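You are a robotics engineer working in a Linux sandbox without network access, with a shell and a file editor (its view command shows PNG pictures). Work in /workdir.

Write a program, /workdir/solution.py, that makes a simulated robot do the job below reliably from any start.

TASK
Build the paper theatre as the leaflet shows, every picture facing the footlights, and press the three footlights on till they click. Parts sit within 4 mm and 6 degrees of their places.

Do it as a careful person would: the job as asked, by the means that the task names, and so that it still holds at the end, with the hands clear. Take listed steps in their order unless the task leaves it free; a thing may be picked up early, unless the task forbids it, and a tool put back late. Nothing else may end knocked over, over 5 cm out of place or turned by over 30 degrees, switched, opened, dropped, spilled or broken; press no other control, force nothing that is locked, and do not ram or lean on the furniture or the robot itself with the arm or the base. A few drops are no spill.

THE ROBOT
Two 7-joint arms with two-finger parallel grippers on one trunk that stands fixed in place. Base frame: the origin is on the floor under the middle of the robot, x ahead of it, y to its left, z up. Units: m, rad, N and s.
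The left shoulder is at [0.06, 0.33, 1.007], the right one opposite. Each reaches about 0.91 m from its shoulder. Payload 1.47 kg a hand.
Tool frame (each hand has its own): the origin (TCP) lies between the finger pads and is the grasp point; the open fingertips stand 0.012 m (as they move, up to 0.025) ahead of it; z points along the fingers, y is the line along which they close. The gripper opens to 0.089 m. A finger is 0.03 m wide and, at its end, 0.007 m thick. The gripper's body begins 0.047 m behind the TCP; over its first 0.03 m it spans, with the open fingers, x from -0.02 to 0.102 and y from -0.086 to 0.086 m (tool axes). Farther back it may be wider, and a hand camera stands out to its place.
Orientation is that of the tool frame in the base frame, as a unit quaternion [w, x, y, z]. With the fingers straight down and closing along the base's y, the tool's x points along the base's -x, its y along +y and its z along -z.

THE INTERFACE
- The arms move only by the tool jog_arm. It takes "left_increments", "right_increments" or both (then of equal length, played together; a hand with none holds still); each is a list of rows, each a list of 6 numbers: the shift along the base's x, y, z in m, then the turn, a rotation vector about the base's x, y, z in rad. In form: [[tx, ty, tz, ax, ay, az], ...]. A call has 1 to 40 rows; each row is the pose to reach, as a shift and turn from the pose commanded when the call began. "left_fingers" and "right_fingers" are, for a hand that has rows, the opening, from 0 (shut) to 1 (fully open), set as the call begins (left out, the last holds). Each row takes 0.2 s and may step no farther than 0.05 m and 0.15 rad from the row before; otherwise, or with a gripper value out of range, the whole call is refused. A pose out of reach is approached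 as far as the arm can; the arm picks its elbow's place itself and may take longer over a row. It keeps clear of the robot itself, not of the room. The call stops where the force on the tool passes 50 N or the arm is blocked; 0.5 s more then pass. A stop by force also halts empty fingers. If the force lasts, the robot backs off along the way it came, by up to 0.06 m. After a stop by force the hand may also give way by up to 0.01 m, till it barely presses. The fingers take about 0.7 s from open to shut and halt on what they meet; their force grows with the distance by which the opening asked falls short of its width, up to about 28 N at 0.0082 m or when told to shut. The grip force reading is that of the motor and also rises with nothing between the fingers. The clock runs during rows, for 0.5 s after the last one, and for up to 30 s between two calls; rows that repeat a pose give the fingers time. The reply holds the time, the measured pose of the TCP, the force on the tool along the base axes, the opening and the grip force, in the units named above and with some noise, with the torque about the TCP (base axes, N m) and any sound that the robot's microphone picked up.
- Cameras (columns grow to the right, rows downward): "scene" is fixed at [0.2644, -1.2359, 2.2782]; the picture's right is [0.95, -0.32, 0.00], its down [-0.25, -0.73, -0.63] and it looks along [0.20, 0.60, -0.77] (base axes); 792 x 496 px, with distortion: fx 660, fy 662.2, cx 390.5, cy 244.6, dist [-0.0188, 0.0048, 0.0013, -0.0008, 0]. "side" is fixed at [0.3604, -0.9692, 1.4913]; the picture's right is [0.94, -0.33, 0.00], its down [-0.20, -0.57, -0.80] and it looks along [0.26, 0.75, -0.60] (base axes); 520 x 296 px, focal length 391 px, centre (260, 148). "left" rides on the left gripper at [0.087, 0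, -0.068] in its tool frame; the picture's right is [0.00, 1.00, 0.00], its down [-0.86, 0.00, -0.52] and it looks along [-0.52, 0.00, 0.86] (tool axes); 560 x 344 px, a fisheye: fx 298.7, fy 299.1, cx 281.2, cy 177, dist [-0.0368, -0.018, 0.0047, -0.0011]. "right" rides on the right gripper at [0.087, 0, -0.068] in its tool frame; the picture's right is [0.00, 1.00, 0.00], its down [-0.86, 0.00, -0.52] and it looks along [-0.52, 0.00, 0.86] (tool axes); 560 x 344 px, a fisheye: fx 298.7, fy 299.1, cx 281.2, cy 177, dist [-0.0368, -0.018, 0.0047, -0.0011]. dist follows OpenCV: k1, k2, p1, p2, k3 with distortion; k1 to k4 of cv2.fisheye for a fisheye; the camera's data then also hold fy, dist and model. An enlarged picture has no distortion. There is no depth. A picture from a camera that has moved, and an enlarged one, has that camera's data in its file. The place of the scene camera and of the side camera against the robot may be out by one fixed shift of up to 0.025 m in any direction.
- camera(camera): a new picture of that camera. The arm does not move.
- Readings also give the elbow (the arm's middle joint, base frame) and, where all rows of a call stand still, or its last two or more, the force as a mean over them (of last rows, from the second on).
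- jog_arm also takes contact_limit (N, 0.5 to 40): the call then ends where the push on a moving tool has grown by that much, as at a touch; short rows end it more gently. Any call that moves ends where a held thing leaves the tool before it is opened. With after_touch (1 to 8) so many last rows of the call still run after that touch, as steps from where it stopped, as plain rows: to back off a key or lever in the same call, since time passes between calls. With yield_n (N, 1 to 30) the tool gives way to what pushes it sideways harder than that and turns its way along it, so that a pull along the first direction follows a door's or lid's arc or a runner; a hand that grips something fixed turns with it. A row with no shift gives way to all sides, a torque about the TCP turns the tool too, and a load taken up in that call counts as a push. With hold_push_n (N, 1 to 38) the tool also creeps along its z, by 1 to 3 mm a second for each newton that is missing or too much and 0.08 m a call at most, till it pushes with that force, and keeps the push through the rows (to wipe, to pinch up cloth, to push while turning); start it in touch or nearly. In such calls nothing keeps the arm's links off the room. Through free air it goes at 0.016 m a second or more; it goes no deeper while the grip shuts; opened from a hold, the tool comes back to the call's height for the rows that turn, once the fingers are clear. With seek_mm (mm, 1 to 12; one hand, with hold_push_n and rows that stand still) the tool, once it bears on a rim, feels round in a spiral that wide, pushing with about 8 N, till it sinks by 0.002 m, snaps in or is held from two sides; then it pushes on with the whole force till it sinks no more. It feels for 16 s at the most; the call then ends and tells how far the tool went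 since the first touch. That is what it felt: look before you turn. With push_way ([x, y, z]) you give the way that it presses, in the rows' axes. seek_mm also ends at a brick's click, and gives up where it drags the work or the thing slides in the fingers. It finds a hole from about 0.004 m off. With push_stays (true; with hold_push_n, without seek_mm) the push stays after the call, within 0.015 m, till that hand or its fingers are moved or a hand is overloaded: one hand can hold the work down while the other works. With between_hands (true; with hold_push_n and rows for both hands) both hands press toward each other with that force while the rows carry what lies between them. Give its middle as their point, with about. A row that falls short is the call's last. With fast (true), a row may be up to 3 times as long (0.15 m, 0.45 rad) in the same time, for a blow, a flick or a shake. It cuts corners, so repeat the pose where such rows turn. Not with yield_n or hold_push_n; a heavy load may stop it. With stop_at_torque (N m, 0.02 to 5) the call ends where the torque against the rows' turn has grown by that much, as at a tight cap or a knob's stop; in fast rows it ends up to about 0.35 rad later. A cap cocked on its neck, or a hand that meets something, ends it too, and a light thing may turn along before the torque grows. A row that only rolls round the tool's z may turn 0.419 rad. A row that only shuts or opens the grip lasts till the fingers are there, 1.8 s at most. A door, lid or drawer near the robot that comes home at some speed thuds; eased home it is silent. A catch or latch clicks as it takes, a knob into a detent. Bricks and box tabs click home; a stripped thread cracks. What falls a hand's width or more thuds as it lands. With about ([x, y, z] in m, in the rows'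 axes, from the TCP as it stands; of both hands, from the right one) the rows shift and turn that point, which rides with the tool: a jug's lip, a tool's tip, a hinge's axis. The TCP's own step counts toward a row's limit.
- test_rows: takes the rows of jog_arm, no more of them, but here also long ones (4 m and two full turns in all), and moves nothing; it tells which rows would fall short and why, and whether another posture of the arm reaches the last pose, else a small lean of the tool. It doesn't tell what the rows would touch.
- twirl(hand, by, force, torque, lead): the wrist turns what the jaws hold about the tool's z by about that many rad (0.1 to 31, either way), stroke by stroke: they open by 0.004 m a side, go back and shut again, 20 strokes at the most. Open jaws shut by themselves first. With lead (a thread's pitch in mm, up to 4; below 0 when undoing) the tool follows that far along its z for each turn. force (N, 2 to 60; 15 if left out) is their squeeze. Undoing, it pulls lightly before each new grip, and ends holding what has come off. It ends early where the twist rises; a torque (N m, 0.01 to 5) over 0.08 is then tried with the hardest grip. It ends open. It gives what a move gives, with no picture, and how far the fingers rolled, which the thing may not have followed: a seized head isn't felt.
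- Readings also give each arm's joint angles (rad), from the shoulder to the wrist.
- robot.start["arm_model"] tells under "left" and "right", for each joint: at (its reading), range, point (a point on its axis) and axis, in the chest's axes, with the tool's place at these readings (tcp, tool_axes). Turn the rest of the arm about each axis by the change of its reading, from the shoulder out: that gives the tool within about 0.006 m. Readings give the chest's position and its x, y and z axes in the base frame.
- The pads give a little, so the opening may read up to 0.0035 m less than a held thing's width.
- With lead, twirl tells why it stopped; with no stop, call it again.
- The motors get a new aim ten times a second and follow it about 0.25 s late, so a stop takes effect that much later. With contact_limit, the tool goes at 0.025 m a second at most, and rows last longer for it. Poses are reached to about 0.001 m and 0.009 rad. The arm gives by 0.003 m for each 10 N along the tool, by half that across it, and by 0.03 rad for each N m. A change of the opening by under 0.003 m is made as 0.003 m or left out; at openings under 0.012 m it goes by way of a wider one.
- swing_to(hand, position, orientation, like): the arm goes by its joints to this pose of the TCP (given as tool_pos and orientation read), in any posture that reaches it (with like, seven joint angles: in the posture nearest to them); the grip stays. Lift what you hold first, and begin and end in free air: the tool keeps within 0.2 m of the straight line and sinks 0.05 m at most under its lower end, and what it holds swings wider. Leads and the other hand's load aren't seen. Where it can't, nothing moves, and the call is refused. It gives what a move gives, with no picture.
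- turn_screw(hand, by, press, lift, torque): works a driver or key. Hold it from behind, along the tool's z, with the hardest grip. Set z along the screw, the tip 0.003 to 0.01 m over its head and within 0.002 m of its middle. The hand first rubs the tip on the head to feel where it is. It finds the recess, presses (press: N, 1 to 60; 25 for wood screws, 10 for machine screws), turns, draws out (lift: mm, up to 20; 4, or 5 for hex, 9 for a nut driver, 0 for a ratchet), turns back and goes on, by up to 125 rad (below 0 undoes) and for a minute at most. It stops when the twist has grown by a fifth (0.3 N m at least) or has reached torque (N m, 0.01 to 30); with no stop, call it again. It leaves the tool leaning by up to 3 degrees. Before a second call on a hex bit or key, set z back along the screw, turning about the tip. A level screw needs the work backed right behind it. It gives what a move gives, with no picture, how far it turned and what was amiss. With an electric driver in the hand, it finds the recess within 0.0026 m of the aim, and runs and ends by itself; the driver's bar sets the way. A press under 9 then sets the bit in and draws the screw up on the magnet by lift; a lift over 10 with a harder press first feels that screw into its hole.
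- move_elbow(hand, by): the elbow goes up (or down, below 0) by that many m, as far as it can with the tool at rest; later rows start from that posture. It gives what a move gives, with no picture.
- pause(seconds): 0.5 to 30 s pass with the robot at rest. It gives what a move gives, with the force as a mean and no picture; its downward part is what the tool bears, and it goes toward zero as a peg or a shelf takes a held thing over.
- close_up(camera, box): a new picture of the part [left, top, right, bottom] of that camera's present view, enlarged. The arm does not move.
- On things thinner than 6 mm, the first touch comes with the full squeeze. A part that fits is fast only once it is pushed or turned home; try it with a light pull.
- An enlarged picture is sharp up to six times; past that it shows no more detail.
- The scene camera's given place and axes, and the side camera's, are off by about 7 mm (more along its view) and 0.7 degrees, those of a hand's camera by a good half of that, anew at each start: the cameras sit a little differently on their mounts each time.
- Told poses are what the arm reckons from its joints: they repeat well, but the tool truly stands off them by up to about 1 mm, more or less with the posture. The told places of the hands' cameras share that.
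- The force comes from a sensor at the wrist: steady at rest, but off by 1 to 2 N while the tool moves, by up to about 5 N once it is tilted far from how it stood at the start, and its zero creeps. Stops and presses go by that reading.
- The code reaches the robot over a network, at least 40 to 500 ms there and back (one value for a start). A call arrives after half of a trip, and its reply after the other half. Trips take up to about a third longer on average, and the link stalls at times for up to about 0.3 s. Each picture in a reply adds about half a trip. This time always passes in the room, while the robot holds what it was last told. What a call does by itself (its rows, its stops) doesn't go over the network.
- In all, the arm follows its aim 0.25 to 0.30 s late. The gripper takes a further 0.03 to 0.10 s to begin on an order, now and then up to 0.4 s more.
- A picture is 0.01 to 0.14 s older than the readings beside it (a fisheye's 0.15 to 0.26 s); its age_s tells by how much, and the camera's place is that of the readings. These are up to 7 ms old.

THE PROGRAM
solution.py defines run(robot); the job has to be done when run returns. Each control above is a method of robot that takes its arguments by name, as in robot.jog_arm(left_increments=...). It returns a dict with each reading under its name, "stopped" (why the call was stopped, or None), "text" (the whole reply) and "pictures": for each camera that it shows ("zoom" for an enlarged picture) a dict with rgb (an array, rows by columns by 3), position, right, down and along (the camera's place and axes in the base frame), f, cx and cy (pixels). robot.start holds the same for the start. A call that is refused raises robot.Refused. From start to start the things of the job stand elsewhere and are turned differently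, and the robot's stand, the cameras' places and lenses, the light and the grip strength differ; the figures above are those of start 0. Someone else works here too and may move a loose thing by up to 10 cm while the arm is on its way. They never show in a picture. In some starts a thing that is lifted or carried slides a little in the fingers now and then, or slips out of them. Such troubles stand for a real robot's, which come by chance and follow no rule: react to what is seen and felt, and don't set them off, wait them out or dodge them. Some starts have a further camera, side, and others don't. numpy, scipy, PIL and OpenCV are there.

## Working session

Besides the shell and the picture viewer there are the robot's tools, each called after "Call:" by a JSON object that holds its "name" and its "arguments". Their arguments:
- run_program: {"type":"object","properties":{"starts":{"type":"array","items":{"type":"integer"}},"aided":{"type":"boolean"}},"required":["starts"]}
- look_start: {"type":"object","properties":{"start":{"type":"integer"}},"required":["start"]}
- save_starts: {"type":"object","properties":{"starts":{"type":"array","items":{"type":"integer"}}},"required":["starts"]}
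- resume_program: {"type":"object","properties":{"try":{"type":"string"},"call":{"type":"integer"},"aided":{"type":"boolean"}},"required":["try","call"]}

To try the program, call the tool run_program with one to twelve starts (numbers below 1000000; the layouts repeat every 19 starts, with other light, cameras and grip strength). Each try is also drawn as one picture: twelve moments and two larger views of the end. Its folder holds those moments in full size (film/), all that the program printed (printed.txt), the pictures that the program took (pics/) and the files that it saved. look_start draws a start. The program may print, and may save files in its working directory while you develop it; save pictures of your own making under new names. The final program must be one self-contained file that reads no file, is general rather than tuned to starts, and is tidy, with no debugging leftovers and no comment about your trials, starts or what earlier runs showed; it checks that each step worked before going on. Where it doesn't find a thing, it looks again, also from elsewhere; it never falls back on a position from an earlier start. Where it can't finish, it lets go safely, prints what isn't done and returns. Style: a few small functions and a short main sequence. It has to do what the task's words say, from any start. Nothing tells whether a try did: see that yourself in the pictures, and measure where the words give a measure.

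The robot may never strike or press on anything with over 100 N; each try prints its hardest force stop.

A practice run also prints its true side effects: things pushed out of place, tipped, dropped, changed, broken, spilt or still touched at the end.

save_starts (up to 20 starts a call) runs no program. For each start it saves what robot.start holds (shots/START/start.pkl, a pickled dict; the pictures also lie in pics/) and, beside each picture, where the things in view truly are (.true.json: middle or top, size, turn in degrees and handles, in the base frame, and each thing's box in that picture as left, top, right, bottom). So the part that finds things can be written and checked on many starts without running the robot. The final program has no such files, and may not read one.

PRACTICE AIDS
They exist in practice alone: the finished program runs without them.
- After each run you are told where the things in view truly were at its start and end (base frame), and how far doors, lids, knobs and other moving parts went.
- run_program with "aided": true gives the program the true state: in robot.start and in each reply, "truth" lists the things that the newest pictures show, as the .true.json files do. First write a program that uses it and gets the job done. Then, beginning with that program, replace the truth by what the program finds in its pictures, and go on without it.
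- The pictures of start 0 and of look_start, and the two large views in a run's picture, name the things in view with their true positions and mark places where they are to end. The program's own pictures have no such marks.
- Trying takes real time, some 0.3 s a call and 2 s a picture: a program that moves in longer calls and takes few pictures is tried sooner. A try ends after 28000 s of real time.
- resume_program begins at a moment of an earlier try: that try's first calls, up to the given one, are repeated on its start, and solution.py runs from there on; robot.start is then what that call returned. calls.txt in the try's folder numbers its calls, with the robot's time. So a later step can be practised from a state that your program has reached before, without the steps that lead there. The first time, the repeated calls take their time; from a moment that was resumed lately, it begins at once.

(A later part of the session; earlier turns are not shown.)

```bash
cd /workdir && ls && wc -l src/* && cat src/10_head.py && cut -c1-220 src/20_art.py
```

```text
__pycache__
all.txt
cal11.pkl
design.py
dev.py
e.py
ed.py
faces.pkl
lg.sh
mk.sh
pics
runs
shapes.py
shots
solution.py
src
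start0
tab.py
v
xlib.py
   64 src/10_head.py
  165 src/20_art.py
  126 src/30_see.py
  129 src/40_hand.py
  282 src/50_job.py
   66 src/90_debug.py
   60 src/vis0.py
  892 total
"""Build the paper theatre as its leaflet shows.

The hand cameras are calibrated on the stage, the racks are drawn within reach and the stage is
turned to face the robot. Then the parts go in, in the leaflet's order: one hand carries a part by
its faces while the camera of the other measures how it hangs and checks that it is seated.

Lengths are in mm and angles in degrees. A pose is a 4 x 4 matrix. In the frame of every piece of
the kit x points to the audience's right, y away from the audience and z up.
"""
import cv2
import numpy as np
from numpy.linalg import inv, norm
from scipy.optimize import least_squares, linear_sum_assignment
from scipy.spatial.transform import Rotation


# ---------------------------------------------------------------------------------------- geometry

def pose(x=0.0, y=0.0, z=0.0, rx=0.0, ry=0.0, rz=0.0):
    matrix = np.eye(4)
    matrix[:3, :3] = Rotation.from_rotvec([rx, ry, rz], degrees=True).as_matrix()
    matrix[:3, 3] = x, y, z
    return matrix


def six(matrix):
    """The six numbers from which pose() makes this matrix."""
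    return np.r_[matrix[:3, 3], Rotation.from_matrix(matrix[:3, :3]).as_rotvec(degrees=True)]


def apply(matrix, points):
    return np.asarray(points, float) @ matrix[:3, :3].T + matrix[:3, 3]


def unit(vector):
    return np.asarray(vector, float) / norm(vector)


def yaw(matrix):
    return np.degrees(np.arctan2(matrix[1, 0], matrix[0, 0]))


def apart(a, b, point=(0, 0, 0)):
    """How far two poses are from each other: the distance at a point of theirs, and the angle."""
    return norm(apply(a, point) - apply(b, point)), norm(six(inv(a) @ b)[3:])


def blend(a, b, share):
    return a @ pose(*six(inv(a) @ b) * share)


def turned(matrix, pivot, turn):
    """The pose after a turn (a rotation vector in the base frame) about a point."""
    return pose(*pivot, *turn) @ pose(*-np.asarray(pivot)) @ matrix


def at_height(matrix, z):
    return pose(z=z - matrix[2, 3]) @ matrix


def box(x, y, z):
    return np.array([(a, b, c) for a in x for b in y for c in z], float)


# ----------------------------------------------------------------------------------------- the kit

TAB = 14  # depth of a card's tab
LONG_SLOTS = [(0, 68), (0, 95)]  # the backdrop's, in the stage and in the rack
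PINS = [(-55, -68), (0, -68), (55, -68)]
FINGERTIP = 24.6  # how far the shut fingers reach beyond the tool's origin

COLOURS = dict(card=(172, 158, 132), leaf=(70, 92, 46), fir=(38, 68, 46), bark=(86, 54, 34),
               rust=(146, 78, 30), gold=(156, 118, 42), red=(126, 34, 36), blue=(56, 76, 104),
               grey=(116, 110, 106), night=(32, 42, 76), hill=(52, 72, 70), white=(215, 210, 200),
               table=(100, 125, 113), beech=(212, 160, 98), walnut=(104, 76, 66),
               birch=(226, 202, 160), slot=(50, 32, 18))

# Each picture is a list of "colour x,z x,z ..." shapes, painted in turn; the first is the outline.
# Two pairs are an ellipse (middle, radii). A "*" adds the mirror image of the points before it.
PICTURES = {
    "backdrop": """night 88,0 88,124 *; blue 88,0 88,84 *; hill 88,0 88,50 *; fir 88,0 88,33 *;
        card 19.5,98 12,12""",
    "pine": """card 20,0 17,9 22,16 19,26 20,33 17,43 18,49 14,64 11,77 1,114 *; bark 3,5 3,20 *;
        leaf 19,0 14,5 5,7 *; fir 3,18 21,17 13,33 19,33 12,49 17,49 10,63 13,63 8,76 10,76 0,112 *""",
    "oak": """card -20,0 21,0 19,6 1,11 -1,17 -1,52 13,71 22,74 27,84 22,107 12,112 -5,113 -16,109
        -20,99 -22,80 -20,71 -14,66 -13,14; bark -16,4 -12,17 -13,68 -3,68 -3,60 8,73 12,73 -3,53
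        -3,17 1,6; leaf 19,0 14,5 5,7 *; rust -6,80 15,13; gold -5,99 14,13; rust 13,85 13,12;
        rust 11,100 11,10""",
    "pillar": """card -16,0 16,0 16,20 13,25 17,41 15,53 24,82 31,123 7,123 7,130 4,132 -4,132 -7,130
        -7,123 -16,123; red 10,19 10,123 29,123 22,82 13,52 16,40; gold 15,0 15,18 *;
        gold 15,113 15,123 *""",
    "cottage": """card -23,0 23,0 23,25 29,30 19,48 19,58 10,58 7,53 -16,53 -29,30 -23,25;
        red 27,30 15,51 *; bark 11,51 17,48 17,57 11,57; blue 5,0 5,21 *; gold -14,17 4,5;
        gold 14,17 4,5""",
    "deer": """card -23,0 23,0 18,9 17,22 20,35 14,39 -5,40 -9,46 -4,58 -8,65 -22,65 -25,46 -18,37
        -16,9; leaf 22,0 16,5 5,7 *; rust 1,29 17,8; rust -15,32 -16,45 -10,47 -6,35; rust -16,47 7,4;
        rust -13,4 -11,24 -4,24 -4,4 -7,4 -8,22 -10,4; rust 7,4 7,24 14,24 16,4 13,4 11,22 10,4""",
    "fern": """card 21,0 18,8 23,25 15,33 1,35 *; leaf 19,0 10,7 17,13 22,25 19,25 8,14 13,31 10,32
        3,16 2,33 *""",
    "fox": """card -20,0 20,0 14,9 14,24 20,29 12,35 10,42 -1,42 -4,30 -9,26 -16,30 -19,24 -16,8;
        leaf 18,0 14,5 5,7 *; rust 2,14 9,12; rust -10,14 7,10; rust -1,25 0,41 4,35 8,41 10,34 19,29
        8,25; card 6,18 3,7; card -14,24 3,3""",
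    "toadstool": """card 16,0 12,9 15,18 14,25 8,31 1,33 *; leaf 15,0 11,5 4,7 *; card 3,2 3,18 *;
        red 14,18 12,25 7,30 1,32 *""",
    "hare": """card -17,0 17,0 15,15 8,21 2,24 1,40 -10,40 -12,28 -15,21 -12,12; leaf 15,0 11,5 4,7 *;
        grey 3,11 10,8; grey -7,20 6,5; grey -7,31 2,7; grey -2,31 2,7""",
    "crest": """gold 43,0 38,8 26,14 16,17 13,24 8,29 1,31 *; red 0,15 10,10;
        card 0,11 4,9 3,14 7,17 2,18 0,22 *""",
}


class Sprite:
    """A flat picture of a thing, to be sought in the cameras' pictures."""

    def __init__(self, shapes, cell, plane):
        self.cell, self.plane = cell, plane
        corners = np.vstack([points for _, points in shapes])
        self.low, self.high = corners.min(0), corners.max(0)
        self.size = np.ceil((self.high - self.low) / cell).astype(int)
        canvas = np.zeros((*4 * self.size[::-1], 4), np.uint8)
        for colour, points in shapes:
            pixels = np.round(((points - self.low) * 4 / cell - 0.5) * 16).astype(np.int32)
            cv2.fillPoly(canvas, [pixels], COLOURS[colour] + (255,), shift=4)
        small = cv2.resize(canvas, tuple(self.size), interpolation=cv2.INTER_AREA)
        self.rgb, self.mask = small[..., :3].astype(np.float32), small[..., 3] == 255

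    def grid(self, margin=0):
        """The middles of the cells in the thing's frame, with so many more cells all round."""
        x, y = np.meshgrid(*[np.arange(-margin, n + margin) + 0.5 for n in self.size])
        return apply(self.plane, self.cell * np.dstack([x, y, 0 * x]) + (*self.low, 0))


def shapes_of(text, mirrored=False):
    shapes = []
    for shape in text.split(";"):
        colour, *words = shape.split()
        points = np.array([word.split(",") for word in words if word != "*"], float)
        if words[-1] == "*":
            points = np.vstack([points, points[::-1] * (-1, 1)])
        elif len(points) == 2:
            angles = np.radians(np.arange(0, 360, 15))
            points = points[0] + points[1] * np.c_[np.cos(angles), np.sin(angles)]
        shapes.append((colour, points * (-1 if mirrored else 1, 1)))
    return shapes


def rectangle(x, y, width, depth):
    return (x, y) + np.array([(-1, -1), (1, -1), (1, 1), (-1, 1)]) * (width / 2, depth / 2)


def edges_of(corners, z):
    """Points along a level outline, each followed by the direction to the left of the outline."""
    rows = []
    for a, b in zip(corners, np.roll(corners, -1, 0)):
        count = int(norm(b - a) / 4) + 1
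        x, y = unit(b - a)
        rows += [(*a + (b - a) * (i + 0.5) / count, z, -y, x, 0) for i in range(count)]
    return np.array(rows)


class Board:
    """A block with slots; its frame lies in the middle of its top."""

    def __init__(self, name, colour, size, slots, full=False, tint=(1, -0.5, 0)):
        self.name, self.size, self.slots = name, np.array(size), slots
        self.tint = tint  # the mix of red, green and blue in which its top stands out
        self.corners = np.c_[rectangle(0, 0, *size), np.zeros(4)]
        self.holes = {slot: rectangle(*slot, 90.8 if slot in LONG_SLOTS else 24.8, 3.4)
                      for slot in slots if not full}
        shapes = [("table", rectangle(0, 0, *self.size + 44)), (colour, rectangle(0, 0, *size))]
        self.sprite = Sprite(shapes + [("slot", hole) for hole in self.holes.values()], 3, pose())
        self.outline = edges_of(self.corners[:, :2], 0)
        if full:  # the tall cards hide its back
            self.sprite.mask &= self.sprite.grid()[..., 1] < 70
            self.outline = self.outline[self.outline[:, 1] < 110]
        self.place = None

    def edges(self):
        return np.vstack([self.outline, *[edges_of(hole[::-1], -1.2) for hole in self.holes.values()]])


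class Card:
    """A cut-out; its frame lies where its tab begins."""

    def __init__(self, name, hand, slot, fingertip, lean, pitch=0.0):
        self.name, self.hand, self.slot, self.pitch = name, hand, slot, pitch
        tab = 45 if slot in LONG_SLOTS else 12
        text = f"card {tab - 2},-{TAB} {tab},-12 {tab},0 *;" + PICTURES[name.split()[-1]]
        self.sprite = Sprite(shapes_of(text, name.startswith("right")), 0.5, pose(y=-1.5, rx=90))
        self.height = self.sprite.high[1]
        self.drop = max(0, TAB - 2 - 23 / max(pitch, 1))  # how far a pitched card slides by itself
        self.grip = pose(fingertip[0], 0, fingertip[1], ry=lean) @ from_above(hand)


def from_above(hand):
    """The tool with its shut fingertips at the origin, closing along y, its camera inward."""
    return pose(z=FINGERTIP) @ (pose(rx=180) if hand == "left" else pose(ry=180))


def unpack():
    """The stage, each hand's rack, and the cards in the leaflet's order."""
    stage = Board("stage", "beech", (230, 164), [
        (0, 68), (-60, 42), (-5, 42), (60, 42), (-72, 16), (26, 16), (72, 16), (-60, -10),
        (-14, -10), (60, -10), (-94, -36), (-38, -36), (30, -36), (94, -36)])
    racks = {
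        "left": Board("dark rack", "walnut", (250, 240), [
            (0, 95), (-75, 35), (-5, 35), (75, 35), (-75, -30), (0, -30), (75, -30), (-75, -85),
            (30, -85)], full=True, tint=(1, -1.3, 0)),
        "right": Board("pale rack", "birch", (250, 240), [
            (-65, 95), (10, 95), (80, 95), (-70, -30), (0, -30), (70, -30)], full=True)}
    # Each grip leans so that the hand passes the card's neighbours in the rack and on the stage.
    cards = [Card("backdrop", "left", (0, 68), (0, 108), -40, pitch=-0.7),
             Card("cottage", "right", (-5, 42), (8, 47), 0, pitch=12),
             Card("left pine", "left", (-60, 42), (0, 90), -20),
             Card("right pine", "right", (60, 42), (0, 90), -15),
             Card("deer", "left", (26, 16), (-10, 50), -20, pitch=4.5),
             Card("right oak", "left", (72, 16), (0, 98), -42),
             Card("left oak", "right", (-72, 16), (0, 96), 0),
             Card("fox", "left", (-14, -10), (4, 29), -10),
             Card("left fern", "left", (-60, -10), (-8, 22), -47, pitch=3),
             Card("right fern", "right", (60, -10), (8, 22), 45, pitch=3),
             Card("toadstool", "right", (-38, -36), (0, 20), 15),
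             Card("hare", "left", (30, -36), (-1, 26), -22),
             Card("left pillar", "left", (-94, -36), (3, 108), -20),
             Card("right pillar", "right", (94, -36), (-3, 108), 0),
             Card("crest", "left", (0, 0), (0, 17), -30)]
    return stage, racks, cards
```

```bash
cd /workdir && cat src/30_see.py src/40_hand.py
```

```text
# ------------------------------------------------------------------------------------------ seeing

CAMERA = pose(87, 0, -68, ry=-31.15) @ pose(rz=90)  # a hand's camera in its tool frame, as told
FINGER_SIDE = pose(x=15, ry=90)  # the plane of the fingers' sides that face the camera
FINGER_EDGES = np.array(  # their outer edges and ends in that plane, when they are wide open
    [row for s in (-1, 1) for k in np.linspace(0, 1, 6)
     for row in ((-8 * k, 51.9 * s, 0, 0, -s, 0), (-9.9, (47.5 + 2.5 * k) * s, 0, 1, 0, 0))])


class View:
    """A picture and the pose of the camera that took it."""

    def __init__(self, picture, camera):
        self.picture, self.camera = picture, camera
        self.rgb = cv2.GaussianBlur(picture["rgb"].astype(np.float32), (0, 0), 0.7)

    def pixels(self, points):
        lens = self.picture
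        local = apply(inv(self.camera), points)
        across, depth = local[..., :2], local[..., 2:]
        scale = 1 / np.maximum(depth, 1)
        if lens.get("model") == "fisheye":
            radius = norm(across, axis=-1, keepdims=True) + 1e-9
            angle = np.arctan2(radius, depth)
            scale = angle * np.polyval([*lens["dist"][::-1], 1], angle ** 2) / radius
        focal = lens["f"], lens.get("fy", lens["f"])
        return across * scale * focal + (lens["cx"] - 0.5, lens["cy"] - 0.5)

    def colours(self, points):
        """The colours seen at a grid of points; NaN where they lie outside the picture."""
        pixels = self.pixels(points).astype(np.float32)
        return cv2.remap(self.rgb, pixels, None, cv2.INTER_LINEAR, borderValue=(np.nan,) * 3)


def features(rgb):
    """What pictures are compared by: red against the table's green, yellow against blue, light."""
    red, green, blue = np.log(np.moveaxis(rgb, -1, 0) + 20)
    return np.dstack([0.5 * np.tanh((red - green + 0.05) / 0.15), green - blue, (red + green) / 2])


def match(view, sprite, places, span, mask=True):
    """The best score and place of a sprite, shifted in its plane by up to span from the places."""
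    margin = int(span / sprite.cell)
    grid, mask = sprite.grid(margin), (sprite.mask & mask).astype(np.uint8)
    sought, best = features(sprite.rgb), (-1.0, places[0])
    for place in places:
        seen = view.colours(apply(place, grid))
        seen[np.isnan(seen).any(2)] = COLOURS["grey"]
        scores = cv2.matchTemplate(features(seen), sought, cv2.TM_CCOEFF_NORMED, mask=mask)
        _, score, _, at = cv2.minMaxLoc(np.where(np.abs(scores) < 1, scores, 0))
        if score > best[0]:
            shift = sprite.plane[:3, :2] @ (np.subtract(at, margin) * sprite.cell)
            best = score, place @ pose(*shift)
    return best


def locate(view, sprite, place, span, roll, mask=True):
    """The score and place of an upright sprite within a shift of span and that roll of the place."""
    for step, span in ((roll / 4, span), (roll / 20, 2)):
        score, place = match(view, sprite, [place @ pose(ry=step * k) for k in range(-4, 5)], span, mask)
    return score, place


def edge_hits(view, edges, tint, place, reach):
    """The edge points that show within reach of this place: the points, their pixels, and the
    factors that turn a miss in pixels into mm across the edge."""
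    points, inward = edges[:, :3], edges[:, 3:]
    along = np.cross(inward, (0, 0, 1))
    offsets = np.arange(-reach - 0.6, reach + 0.61, 0.15)
    lines = points[:, None] + offsets[:, None] * inward[:, None]
    seen = np.mean([view.colours(apply(place, lines + k * along[:, None])) for k in (-1, 0, 1)], 0)
    shade = seen @ tint
    rise = np.nan_to_num(shade[:, 8:] - shade[:, :-8])
    peak, rows = rise[:, 1:-1].argmax(1) + 1, np.arange(len(edges))
    before, top, after = (rise[rows, peak + k] for k in (-1, 0, 1))
    sharp = (top > before) & (top > after) & (top > 1.5 + 0.1 * np.abs(shade[rows, peak + 8]))
    offset = offsets[peak + 4] + 0.075 * (before - after) / np.minimum(before - 2 * top + after, -1e-6)
    found = (points + offset[:, None] * inward)[sharp]
    pixels = view.pixels(apply(place, found))
    normal = (view.pixels(apply(place, found + along[sharp])) - pixels)[:, ::-1] * (1, -1)
    per_mm = ((view.pixels(apply(place, found + inward[sharp])) - pixels) * normal).sum(1)
    return edges[sharp], pixels, normal / per_mm[:, None]


def misses(view, place, hits):
    edges, pixels, factors = hits
    return ((view.pixels(apply(place, edges[:, :3])) - pixels) * factors).sum(1)


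def fit(view, board, place, free=(0, 1, 5)):
    """The board's place refined on its edges, or None if they are not near there. free names those
    of the six numbers of a pose that may change."""
    basis = np.eye(6)[list(free)]
    for reach in (12, 5, 2, 1):
        hits = edge_hits(view, board.edges(), board.tint, place, reach)
        if len(hits[0]) < 25:
            return None
        step = least_squares(lambda x: misses(view, place @ pose(*x @ basis), hits),
                             np.zeros(len(free)), loss="cauchy", f_scale=reach / 6)
        place = place @ pose(*step.x @ basis)
    enough = np.abs(hits[0][np.abs(step.fun) < 0.8, 3:5]).sum(0) >= board.size[::-1] / 10
    return place if enough.all() else None


def solve_mount(sightings, stage):
    """A camera's pose on its mount and the stage's place, from pairs of a view and the place that
    the stage seemed to have in it. The open fingers, seen in each view, steady the result."""
    guess = pose(*sightings[0][1][:3, 3], rz=yaw(sightings[0][1]))
    marks = [(view, edge_hits(view, stage.edges(), stage.tint, place, 1), None)
             for view, place in sightings]

    def all_misses(x):
        back, place = inv(pose(*x[:6])), guess @ pose(*x[6:9], rz=x[9])
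        return np.concatenate([
            misses(view, view.camera @ back @ inv(view.camera) @ place, hits) if fixed is None
            else 2 * misses(view, view.camera @ back @ fixed, hits) for view, hits, fixed in marks])

    x = least_squares(all_misses, np.zeros(10)).x
    fixed = inv(CAMERA) @ FINGER_SIDE
    for view, _ in sightings:
        place = view.camera @ inv(pose(*x[:6])) @ fixed
        marks.append((view, edge_hits(view, FINGER_EDGES, (-1, -1, -1), place, 2), fixed))
    x = least_squares(all_misses, x, loss="soft_l1", f_scale=0.4).x
    return pose(*x[:6]), guess @ pose(*x[6:9], rz=x[9])


# ------------------------------------------------------------------------------------------ moving

REACH = 640  # the most that an arm is stretched, from shoulder to wrist
NUDGES = [(0, 0), (0, 1.5), (0, -1.5), (2.5, 0), (-2.5, 0)]


class Trouble(Exception):
    """A step that did not work."""


class Hand:
    def __init__(self, robot, name):
        self.robot, self.name, self.side = robot, name, 1 if name == "left" else -1
        self.shoulder = 1000 * np.add(robot.start["arm_model"][name]["point"][0],
                                      robot.start["chest position"])
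        self.mount = pose()  # the camera's true pose against its told one
        self.read(robot.start)

    def read(self, reply):
        w, *xyz = reply[f"{self.name}_orientation"]
        turn = Rotation.from_quat([*xyz, w]).as_rotvec(degrees=True)
        self.tool = pose(*np.multiply(reply[f"{self.name}_tool_pos"], 1000), *turn)
        self.gap = 1000 * reply[f"{self.name}_grip_width"]
        self.reply = reply

    def excess(self, tool):
        """By how much a pose of the tool lies out of reach."""
        x, y, z = apply(inv(tool), self.shoulder)
        return np.hypot(np.hypot(x, y) - 76, z + 247) - REACH

    def within_reach(self, place, grip):
        """The tool's pose for a held thing's place, leaning to the shoulder as far as it has to."""
        tool, pivot = place @ grip, place[:3, 3]
        axis = unit(np.cross(apply(tool, (0, 0, -247)) - pivot, self.shoulder - pivot))
        for _ in range(12):
            if self.excess(tool) > 0.1:
                tool = turned(tool, pivot, axis * min(self.excess(tool) / 7, 6))
        return tool

    def steps(self, a, b, grip, step):
        start, end = self.within_reach(a, grip), self.within_reach(b, grip)
        distance, angle = apart(start, end)
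        if distance <= step and angle <= min(step / 2, 7):
            return [end]
        middle = blend(a, b, 0.5)
        return self.steps(a, middle, grip, step) + self.steps(middle, b, grip, step)

    def rows(self, tools):
        rows = [[*(tool - self.tool)[:3, 3] / 1000, *np.radians(six(tool @ inv(self.tool))[3:])]
                for tool in tools]
        return {f"{self.name}_increments": np.round(rows, 6).tolist()}

    def play(self, tools, gap=None, **options):
        """Run through poses of the tool, one a row; False if the arm was stopped on the way."""
        if gap is not None:
            options[f"{self.name}_fingers"] = gap / 89
        for first in range(0, len(tools), 40):
            self.read(self.robot.jog_arm(**self.rows(tools[first:first + 40]), **options))
            if self.reply["stopped"]:
                return False
        return True

    def move(self, places, grip, step=42, **options):
        """Take a frame through the places in straight lines; grip is the tool's pose in it."""
        tools = []
        for a, b in zip([self.tool @ inv(grip), *places], places):
            tools += self.steps(a, b, grip, step)
            tools.append(tools[-1])
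        free = self.play(tools, **options)
        if "out of reach" in self.reply["text"] and apart(self.tool, tools[-1])[0] > 4:
            raise Trouble(f"the {self.name} arm did not reach its aim")
        if not free and "contact_limit" not in options:
            raise Trouble(self.reply["stopped"])
        return free

    def rest(self):
        self.read(self.robot.pause(seconds=0.5))

    def fingers(self, gap):
        self.play([self.tool] * 2, gap)

    def holds(self, width):
        return -2 < self.gap - width < 1.5

    def insert(self, seat, grip, depth):
        """Lower a held part into its seat. Where it bears on the rim, try a little to the side."""
        for nudge in NUDGES:
            self.move([seat @ pose(*nudge, depth + 4)], grip, step=10)
            for _ in range(2):
                self.move([seat @ pose(*nudge)], grip, step=4, contact_limit=7)
                height = (inv(seat) @ self.tool @ inv(grip))[2, 3]
                log('IN', r6(inv(seat) @ self.tool @ inv(grip)))
                if height < 2:
                    return True
            if height < depth - 5:
                return True
        return False

    def park(self):
        """Swing to a place before the shoulder, the elbow up and the wrist free to turn outward."""
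        tool = pose(380, self.shoulder[1], 1070, rz=50 * self.side) @ pose(ry=180)
        x, y, z, w = Rotation.from_matrix(tool[:3, :3]).as_quat()
        self.read(self.robot.swing_to(hand=self.name, position=(tool[:3, 3] / 1000).tolist(),
                                      orientation=[w, x, y, z], like=[0, -0.6, 0, 2.3, 0, 1.4, -2.3]))

    def aim(self, point, distance, heading, slant, **options):
        """Point the camera at a point. It looks toward heading, counted outward from straight
        ahead, and by slant off straight down."""
        place = pose(*point, rz=self.side * heading) @ pose(ry=180 - slant) @ pose(rz=90)
        self.move([place], pose(z=-distance) @ inv(CAMERA), **options)

    def look(self, points=None):
        """A new view from this hand's camera, enlarged on the points if any are given."""
        if points is None:
            picture = self.robot.camera(camera=self.name)["pictures"][self.name]
        else:
            wide = self.robot.start["pictures"][self.name]
            pixels = View(wide, self.tool @ CAMERA @ self.mount).pixels(points)
            size = np.array(wide["rgb"].shape[1::-1])
            low = np.clip(pixels.min(0) - 12, 0, size - 40)
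            high = np.clip(pixels.max(0) + 12, low + 40, size)
            part = [int(value) for value in (*low, *high)]
            picture = self.robot.close_up(camera=self.name, box=part)["pictures"]["zoom"]
        told = self.tool @ CAMERA
        axes = np.c_[picture["right"], picture["down"], picture["along"]]
        told[:3, :3] = Rotation.from_matrix(axes).as_matrix()
        return View(picture, told @ self.mount)
```

```bash
cd /workdir && cat src/50_job.py src/90_debug.py mk.sh ed.py dev.py tab.py lg.sh
```

```text
# ----------------------------------------------------------------------------------------- the job

TABLE_MIDDLE = np.array([650.0, -100.0, 770.0])  # where the search for the stage begins
LOOKOUTS = [(25, 30), (90, 10), (50, 45), (140, 20)]  # heading and slant of the views of a search
CLEAR = 160  # height over the stage at which things pass over all that stands
SWEEP = 55  # how far the line between the hands may swing from left-right as they turn the stage
ARM_GIVE = 10  # by how much a hand lags when it drags a board


class Job:
    def __init__(self, robot):
        self.robot = robot
        self.hands = {name: Hand(robot, name) for name in ("right", "left")}
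        self.stage, self.racks, self.cards = unpack()

    def other(self, hand):
        return self.hands["left" if hand.name == "right" else "right"]

    def high(self, place, extra=0):
        return at_height(place, self.stage.place[2, 3] + CLEAR + extra)

    # finding things

    def guesses(self, hand, board, near, turns):
        """Rough places of a board, each seen from elsewhere."""
        for heading, slant in LOOKOUTS:
            hand.aim(near, 420, heading, slant, gap=89)
            yield match(hand.look(), board.sprite, [pose(*near, rz=turn) for turn in turns], 220)[1]

    def calibrate(self, hand):
        """Find the stage, and by it the true pose of the hand's camera."""
        stage = self.stage
        near = TABLE_MIDDLE if stage.place is None else stage.place[:3, 3]
        for guess in self.guesses(hand, stage, near, range(0, 360, 6)):
            sightings = []
            for heading, slant in ((10, 55), (90, 25), (160, 10), (90, -15)):
                hand.aim(guess[:3, 3], 350, heading, slant)
                hand.rest()
                view = hand.look(apply(guess, stage.corners * 1.1))
                places = [guess @ pose(z=z, rz=turn) for z in range(-24, 25, 8) for turn in (-3, 0, 3)]
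                score, place = match(view, stage.sprite, places, 60)
                place = fit(view, stage, place, range(6)) if score > 0.6 else None
                if place is None or sightings and apart(place, sightings[0][1])[0] > 25:
                    break
                sightings.append((view, place))
            else:
                hand.mount, stage.place = solve_mount(sightings, stage)
                return
        raise Trouble("the stage was not found")

    def find(self, hand, board, near):
        turns = range(0, 360, 6) if board is self.stage else range(-132, -47, 6)
        for guess in self.guesses(hand, board, near, turns):
            hand.aim(guess[:3, 3], 350, 90, 0)
            view = hand.look(apply(guess, board.corners * 1.2))
            _, place = match(view, board.sprite, [guess @ pose(rz=turn) for turn in range(-8, 9, 2)], 50)
            place = fit(view, board, place)
            if place is not None:
                board.place = place
                return
        raise Trouble(f"the {board.name} was not found")

    def still_there(self, hand, board):
        """Refine a board's place from where the hand is. If it has been moved, seek it anew."""
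        place = fit(hand.look(apply(board.place, board.edges()[:, :3])), board, board.place)
        if place is None:
            self.find(hand, board, board.place[:3, 3])
            return False
        board.place = place
        return True

    def sort_cards(self, hand):
        """See which card stands in which slot of the hand's rack."""
        rack = self.racks[hand.name]
        cards = [card for card in self.cards if card.hand == hand.name]
        hand.aim(apply(rack.place, (0, 0, 30)), 350, 35, 48, gap=89)
        view = hand.look(apply(rack.place, box((-110, 110), (-95, 95), (0, 130))))
        scores = [[match(view, card.sprite, [rack.place @ pose(*slot)], 4, card.sprite.grid()[..., 2] > 4)[0]
                   for slot in rack.slots] for card in cards]
        for i, j in zip(*linear_sum_assignment(scores, maximize=True)):
            cards[i].source = rack.slots[j]
            log(cards[i].name, rack.slots[j], round(scores[i][j], 2), np.round(sorted(scores[i])[-2:], 2))

    # making room

    def drag(self, hand, spot, shift):
        """Press the shut fingers on a spot of a board and draw it along."""
        grip = from_above(hand.name)
        hand.move([self.high(spot), spot @ pose(z=8)], grip, gap=0)
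        hand.move([spot @ pose(z=-6)], grip, contact_limit=4)
        touch = hand.tool @ inv(grip)
        end = pose(*shift + ARM_GIVE * unit(shift)) @ touch
        hand.move([touch] * 5 + [end], grip, step=8, hold_push_n=26)
        hand.move([self.high(hand.tool @ inv(grip), 20)], grip)

    def lane(self):
        """The y of the two racks' inner edges, left and right."""
        return [apply(self.racks[name].place, (125 * side, -50, 0))[1]
                for name, side in (("left", 1), ("right", -1))]

    def draw_racks(self):
        """Draw each rack near enough for its hand, and aside if the stage has no room to turn."""
        left, right = self.lane()
        aside = max(0, norm(self.stage.size) + 10 - (left - right)) / 2
        if abs(yaw(self.stage.place) + 90) < 25:
            aside = 0
        for name, hand in self.hands.items():
            rack = self.racks[name]
            tools = [rack.place @ pose(*card.source, TAB + 2, rx=1) @ card.grip
                     for card in self.cards if card.hand == name]
            nearer = np.clip(1.2 * max(map(hand.excess, tools)) + 3, 0, 38)
            if nearer > 3 or aside > 1:
                self.drag(hand, rack.place @ pose(27, -58), (-nearer, aside * hand.side, 0))
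                self.find(hand, rack, rack.place[:3, 3])
                hand.park()

    def swivel(self, turn):
        """Turn the stage about its middle, as far as one stroke goes: the two hands push on
        opposite sides, near opposite corners."""
        start, sense = self.stage.place, np.sign(turn)
        width, depth = self.stage.size / 2
        faces = [pose(rz=90 * k) @ pose(*spot, -7) for k, spot in
                 enumerate([(width, 55 * sense), (depth, 85 * sense)] * 2)]
        offsets = [(start @ face - start)[:2, 3] for face in faces]
        rooms = [(SWEEP + sense * np.degrees(np.arctan2(x, y))) % 360 for x, y in offsets]
        room, k = max((room, k) for k, room in enumerate(rooms) if room < 2 * SWEEP + 5)
        angles = np.linspace(-14, min(abs(turn), room), 36) * sense
        paths = {}
        for name, face in (("left", faces[k]), ("right", faces[k - 2])):
            sides = [start @ pose(rz=angle) @ face for angle in angles]
            paths[self.hands[name]] = [pose(*apply(side, (np.abs(side[:2, 0]) @ (15, 8.5), 0, 0)))
                                       for side in sides]
        grip, rows = from_above("left"), {}
        for hand, path in paths.items():
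            hand.move([self.high(path[0]), path[0] @ pose(z=25)], grip, gap=0)
            hand.move([path[0]], grip, contact_limit=5)
            rows |= hand.rows([hand.within_reach(place, grip) for place in path + path[-2:-5:-1]])
        if not any(hand.reply["stopped"] for hand in paths):
            reply = self.robot.jog_arm(**rows)
            log('SWIVEL', angles[-1], reply['text'].replace('\n', ' | ')[:900])
            for hand in paths:
                hand.read(reply)
        for hand in paths:
            hand.move([self.high(hand.tool, 25)], pose())
            hand.park()

    def face_stage(self):
        """Bring the stage between the racks' front halves, its footlight side to the robot."""
        hand, stage = self.hands["right"], self.stage
        goal = pose(self.front, np.mean(self.lane()), stage.place[2, 3], rz=-90)
        for _ in range(9):
            distance, angle = apart(stage.place, goal)
            if distance > 12:
                shift = (goal - stage.place)[:3, 3]
                self.drag(hand, pose(*stage.place[:3, 3] + 40 * unit(shift), rz=-90), shift)
            elif angle > 3:
                self.swivel(yaw(inv(stage.place) @ goal))
            else:
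                return
            self.find(hand, stage, goal[:3, 3])
            log('STAGE', r6(stage.place), 'goal', r6(goal)[:2])
        raise Trouble("the stage could not be turned to face the robot")

    def set_up(self):
        for hand in self.hands.values():
            hand.park()
        for name, hand in self.hands.items():
            self.calibrate(hand)
            self.find(hand, self.racks[name], self.stage.place[:3, 3] + (0, 280 * hand.side, -10.5))
            self.sort_cards(hand)
            hand.park()
        self.front = min(rack.place[0, 3] for rack in self.racks.values()) - 84
        self.draw_racks()
        self.face_stage()
        self.hands["right"].park()

    # cards

    def watch(self, hand):
        """Put the hand's camera before the stage, out of the other arm's way."""
        x, y, z = self.stage.place[:3, 3]
        hand.aim((x + 70, y + hand.side * max(120, 0.35 * abs(hand.shoulder[1] - y)), z), 412, 5, 58, gap=0)

    def front_view(self, watcher, top):
        """The watcher's view of the stage up to that height, set right by the stage's edges; None
        if the stage is not where it was."""
        stage = self.stage
        view = watcher.look(apply(stage.place, [*stage.corners, (0, -36, top)]))
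        seen = fit(view, stage, stage.place, (0, 1, 2, 5))
        if seen is None or max(apart(seen, stage.place, corner)[0] for corner in stage.corners) > 10:
            return None
        view.camera = stage.place @ inv(seen) @ view.camera
        return view

    def pick(self, card):
        hand, rack = self.hands[card.hand], self.racks[card.hand]
        tip = apply(card.grip, (0, 0, FINGERTIP))[2]
        self.watch(self.other(hand))
        for _ in range(3):
            hand.move([self.high(rack.place @ pose(*card.source), -tip)], card.grip, gap=60)
            if self.still_there(hand, rack):
                break
        source = rack.place @ pose(*card.source)
        hand.fingers(22)
        hand.move([source @ pose(z=card.height - tip + 16)], card.grip)
        hand.move([source], card.grip, contact_limit=6)
        hand.fingers(0)
        grip = inv(source) @ hand.tool
        log('GRIP', card.name, r6(grip @ inv(card.grip)), round(hand.excess(source @ card.grip)))
        hand.move([source @ pose(z=TAB + 4)], grip, step=6)
        hand.move([self.high(source, TAB)], card.grip)
        if not hand.holds(3):
            raise Trouble('lost at pick')

    def put(self, card):
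        hand = self.hands[card.hand]
        watcher = self.other(hand)
        seat = pose(*card.slot, -2, rx=card.pitch) @ pose(z=2)
        slot = self.stage.place @ seat
        stop = card.drop
        hover = pose(0, -6, TAB + 14)
        grip = card.grip
        hand.move([self.high(slot @ hover, TAB)], grip)
        for _ in range(3):
            hand.move([slot @ hover], grip)
            hand.rest()
            if not hand.holds(3):
                raise Trouble('lost on the way')
            place = fit(hand.look(apply(self.stage.place, self.stage.edges()[:, :3])), self.stage, self.stage.place)
            log('OWN', card.name, r6(place))
            if place is not None and apart(place, self.stage.place)[0] < 5:
                self.stage.place = place
            slot = self.stage.place @ seat
            view = self.front_view(watcher, card.height + 40)
            if view is None:
                raise Trouble('stage moved')
            local = apply(inv(grip), card.sprite.grid())
            mask = (np.abs(local[..., 0]) > 22) | (local[..., 2] > FINGERTIP + 6)
            score, seen = locate(view, card.sprite, hand.tool @ inv(grip), 12, 12, mask)
            log('HELD', card.name, round(score, 2), r6(card.grip @ inv(hand.tool) @ seen))
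            if score > 0.45:
                grip = inv(seen) @ hand.tool
            if hand.insert(slot @ pose(z=stop), grip, TAB - stop):
                break
        hand.fingers(9)
        place = hand.tool @ inv(grip)
        if card.pitch > 8:
            tip = self.stage.place @ pose(*card.slot) @ pose(8, 3, 61, rx=15)
            hand.move([tip], from_above(hand.name), step=3)
            hand.move([tip @ pose(z=30)], from_above(hand.name))
            place = hand.tool @ inv(grip)
        tip = apply(grip, (0, 0, FINGERTIP))[2]
        hand.move([place @ pose(z=card.height - tip + 14)], grip, step=12)
        aside = self.stage.place @ pose(-170 * hand.side, 0)
        hand.move([self.high(place @ pose(y=-6), -tip), self.high(aside, -tip)], grip)
        upright = self.stage.place @ pose(*card.slot)
        view = self.front_view(watcher, card.height + 20)
        if view is None:
            raise Trouble('stage moved')
        score, seen = locate(view, card.sprite, upright, 16, 8, card.sprite.grid()[..., 2] > 2)
        log('SEATED', card.name, round(score, 2), r6(inv(upright) @ seen))
        del self.stage.holes[card.slot]

    def install(self, card):
        if card.name == 'crest':
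            raise Trouble('end')
        self.pick(card)
        self.put(card)


def build(job):
    while job.cards:
        job.install(job.cards[0])
        del job.cards[0]
    for hand in job.hands.values():
        hand.park()


def run(robot):
    job = Job(robot)
    job.set_up()
    build(job)


# ---- development hooks
import pickle as _pk, builtins as _b, time as _t, inspect as _in, traceback as _tb
_f = open('log.txt', 'w'); _n = [0]; _calls = [0]; _truth = [None]
def log(*a): _b.print(*a, file=_f, flush=True)
def print(*a): log('PRINT', *a); _b.print(*a)
def r6(m): return None if m is None else np.round(six(m), 2).tolist()
def _who(): return '/'.join(f.function for f in _in.stack(0)[2:8] if f.function not in ('move', 'play', '_play', 'run', '_run', '<listcomp>', '<lambda>', '<module>', 'main', '_run_code', '_run_module_as_main', 'build', 'attempt', 'install', '_install', 'set_up'))
_play0 = Hand.play
def _play(s, tools, gap=None, **o):
    ok = _play0(s, tools, gap, **o); r = s.reply; h = s.name
    e = np.r_[(s.tool - tools[-1])[:3, 3], six(s.tool @ inv(tools[-1]))[3:]]
    log(f"  #{_calls[0]} t{r['clock']} {h[0]} {_who()} n{len(tools)} at", np.round(s.tool[:3, 3], 1).tolist(), 'e', np.round(e, 1).tolist(), 'F', r[h + '_wrist_force'], 'gap', round(s.gap, 1), r[h + '_gripper_force'], 'q7', round(r[h + '_joint angles'][6], 1), (r['stopped'] or '')[:18])
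    text = ' | '.join(l for l in r['text'].split('\n') if l and 'as was asked' not in l and not l.startswith(('left_', 'right_', 'left joints', 'right joints', 'chest', 'clock', 'truth', 'stops so far')))
    if text: log('     TEXT', text[:400])
    return ok
Hand.play = _play
_look0 = Hand.look
def _look(s, points=None):
    v = _look0(s, points); _n[0] += 1; v.id = _n[0]
    p = dict(v.picture); p['rgb'] = cv2.imencode('.png', p['rgb'])[1]
    _pk.dump(dict(picture=p, camera=v.camera, hand=s.name, tool=s.tool, mount=s.mount, who=_who(), truth=_truth[0]), open(f'v{v.id}.pkl', 'wb'))
    log(f'  #{_calls[0]} view {v.id} {s.name[0]} {_who()}', v.rgb.shape[:2])
    return v
Hand.look = _look
_fit0 = fit
def fit(view, board, place, *a, **k):
    out = _fit0(view, board, place, *a, **k)
    log(f'   fit v{getattr(view, "id", 0)} {board.name}', 'from', r6(place), 'moved', None if out is None else r6(inv(place) @ out))
    return out
_match0 = match
def match(view, sprite, places, span, *a, **k):
    out = _match0(view, sprite, places, span, *a, **k)
    if 'sort' not in _who() and 'locate' not in _who(): log(f'   match v{getattr(view, "id", 0)} {_who()} {out[0]:.2f}', r6(out[1]), 'off', r6(inv(places[len(places) // 2]) @ out[1]))
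    return out
class _Spy:
    def __init__(s, r):
        s._r = r; s.start = r.start; s.Refused = r.Refused
        if 'FROM' in globals():
            s.start = {**_pk.load(open(f'/workdir/shots/{FROM}/start.pkl', 'rb')), **{k: v for k, v in r.start.items() if k != 'pictures'}}
    def __getattr__(s, n):
        def call(**k):
            _calls[0] += 1; r = getattr(s._r, n)(**k); _truth[0] = r.get('truth') or _truth[0]; return r
        return call
import copy as _cp
def _state(o): return {k: v for k, v in o.__dict__.items() if k in ('place', 'holes', 'source', 'mount', 'front')}
_install0 = Job.install
def _install(s, part):
    log('=====', part.name, _calls[0])
    _pk.dump(dict(job=_state(s), stage=_state(s.stage), racks={k: _state(v) for k, v in s.racks.items()}, hands={k: _state(v) for k, v in s.hands.items()}, parts={p.name: _state(p) for p in s.cards}, first=part.name), open(f'ck{_calls[0]}.pkl', 'wb'))
    return _install0(s, part)
Job.install = _install
def restore(robot, path):
    job = Job(robot); d = _pk.load(open('/workdir/runs/' + path + '.pkl', 'rb')); _calls[0] = int(path.split('ck')[-1])
    job.__dict__.update(d['job']); job.stage.__dict__.update(d['stage'])
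    for k in job.hands: job.hands[k].__dict__.update(d['hands'][k]); job.racks[k].__dict__.update(d['racks'][k])
    while job.cards[0].name != d['first']: del job.cards[0]
    for p in job.cards: p.__dict__.update(d['parts'].get(p.name, {}))
    return job
_run = run
def run(robot):
    t = _t.time()
    try: _run(_Spy(robot))
    except Exception: log(_tb.format_exc()); print(_tb.format_exc().split('\n')[-2])
    log('real', round(_t.time() - t), 'cpu', round(_t.process_time()))
#!/bin/bash
# mk.sh [job file] : development build; "mk.sh final" leaves out the hooks
cd /workdir
if [ "$1" = final ]; then cat src/[1-8]0_*.py > solution.py
else cat src/[1-8]0_*.py $1 src/90_debug.py > solution.py; fi
python3 -m py_compile solution.py && wc -l solution.py
def sub(f,*pairs):
    import glob
    f=glob.glob('/workdir/src/%s*'%f)[0]; s=open(f).read()
    for a,b in zip(pairs[::2],pairs[1::2]):
        assert a in s,a
        s=s.replace(a,b)
    open(f,'w').write(s)
def between(f,a,b,new):
    import glob
    f=glob.glob('/workdir/src/%s*'%f)[0]; s=open(f).read(); i=s.index(a); j=s.index(b,i) if b else len(s)
    open(f,'w').write(s[:i]+new+s[j:])
import numpy as np, cv2, json, pickle
def proj(p,P):
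    P=np.asarray(P,float); d=P-np.array(p['position']); x,y,z=d@np.array(p['right']),d@np.array(p['down']),d@np.array(p['along'])
    fy=p.get('fy',p['f']); m=p.get('model')
    if m=='fisheye':
        r=np.hypot(x,y)+1e-12; th=np.arctan2(r,z); k=p['dist']
        t=th*(1+k[0]*th**2+k[1]*th**4+k[2]*th**6+k[3]*th**8); a,b=t*x/r,t*y/r
    else:
        a,b=x/z,y/z
        if m=='radial':
            k=p['dist']; r2=a*a+b*b; s=1+k[0]*r2+k[1]*r2**2+k[4]*r2**3
            a,b=a*s+2*k[2]*a*b+k[3]*(r2+2*a*a), b*s+k[2]*(r2+2*b*b)+2*k[3]*a*b
    return np.stack([p['cx']+p['f']*a,p['cy']+fy*b],-1)
def load(path):
    p=json.load(open(path[:-4]+'.json')); p['rgb']=cv2.imread(path)[:,:,::-1].copy()
    for k in ('position','right','down','along'): p[k]=np.array(p[k])
    return p
def ortho(p,O,ex,ey,w,h,res):
    u,v=np.meshgrid(np.arange(w),np.arange(h))
    P=np.array(O)+res*(u[...,None]*np.array(ex)+v[...,None]*np.array(ey))
    q=proj(p,P).astype(np.float32)
    return cv2.remap(p['rgb'],q[...,0],q[...,1],cv2.INTER_CUBIC)
def save(name,im): cv2.imwrite(name,im[:,:,::-1] if im.ndim==3 else im)
def tile(ims,n):
    h=max(i.shape[0] for i in ims);w=max(i.shape[1] for i in ims)
    W=np.zeros((h*((len(ims)+n-1)//n),w*n,3),np.uint8)
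    for k,i in enumerate(ims):
        if i.ndim==2:i=np.dstack([i]*3)
        W[k//n*h:k//n*h+i.shape[0],k%n*w:k%n*w+i.shape[1]]=i
    return W
def pk(run,name):
    import glob
    return pickle.load(open(glob.glob(f'/workdir/runs/{run:03d}_*/{name}.pkl')[0],'rb'))
import glob, types
def sol():
    m=types.ModuleType('sol'); import sys; sys.modules['sol']=m
    exec(''.join(open(f).read() for f in sorted(glob.glob('/workdir/src/[1-8]0_*.py'))),m.__dict__); return m
S=sol()
def V(run,start,n):
    d=pickle.load(open(glob.glob(f'/workdir/runs/{run:03d}_*t{start}/v{n}.pkl')[0],'rb'))
    d['picture']['rgb']=cv2.imdecode(d['picture']['rgb'],1); v=S.View(d['picture'],d['camera']); v.d=d; v.id=n; return v
def show(run,start,ns,cols=3,k=1):
    ims=[]
    for n in ns:
        im=V(run,start,n).picture['rgb'].copy(); cv2.putText(im,str(n),(4,18),0,0.6,(255,255,0),2); ims.append(cv2.resize(im,None,fx=k,fy=k,interpolation=cv2.INTER_AREA))
    save('/workdir/v/a.png',tile(ims,cols))
r6=lambda m:None if m is None else np.round(S.six(m),2).tolist()
import sys,glob,re
for d in sorted(glob.glob('/workdir/runs/%03d_*'%int(sys.argv[1]))):
    if len(sys.argv)>2 and d.split('start')[-1] not in sys.argv[2:]: continue
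    print('\n---',d.split('/')[-1],end='')
    for l in open(d+'/log.txt'):
        k=l.split(' ')[0]; m=re.search(r'\[.*\]',l); x=eval(m[0]) if m and k in('OWN','HELD','IN','SEEK','SEATED') else None
        if k=='=====': print('\n%-16s'%l[6:-1],end='')
        elif k=='OWN' and not x: print(' own None',end='')
        elif k in('HELD','SEATED'): print(' %s %s %.1f,%.1f,%.1f'%(k[0],l.split(' [')[0].split()[-1],x[0],x[2],x[4]),end='')
        elif k in('IN','SEEK'): print(' %s %.1f,%.1f,%.1f'%(k,*x[:3]),end='')
        elif k=='PRINT': print(' !',l[6:-1],end='')
        elif 'TEXT' in l and re.search('left the tool|passed its|ound|thud|other arm',l): print(' <',l.strip()[5:100],'>',end='')
print()
#!/bin/bash
# lg.sh run [pattern]
for d in /workdir/runs/$(printf %03d $1)_*; do echo "--- $(basename $d)"; grep -h "${2:-STAGE\|^HELD\|^IN \|^SEATED\|Trouble\|Error\|^real}" $d/log.txt | cut -c1-${3:-150}; done
```

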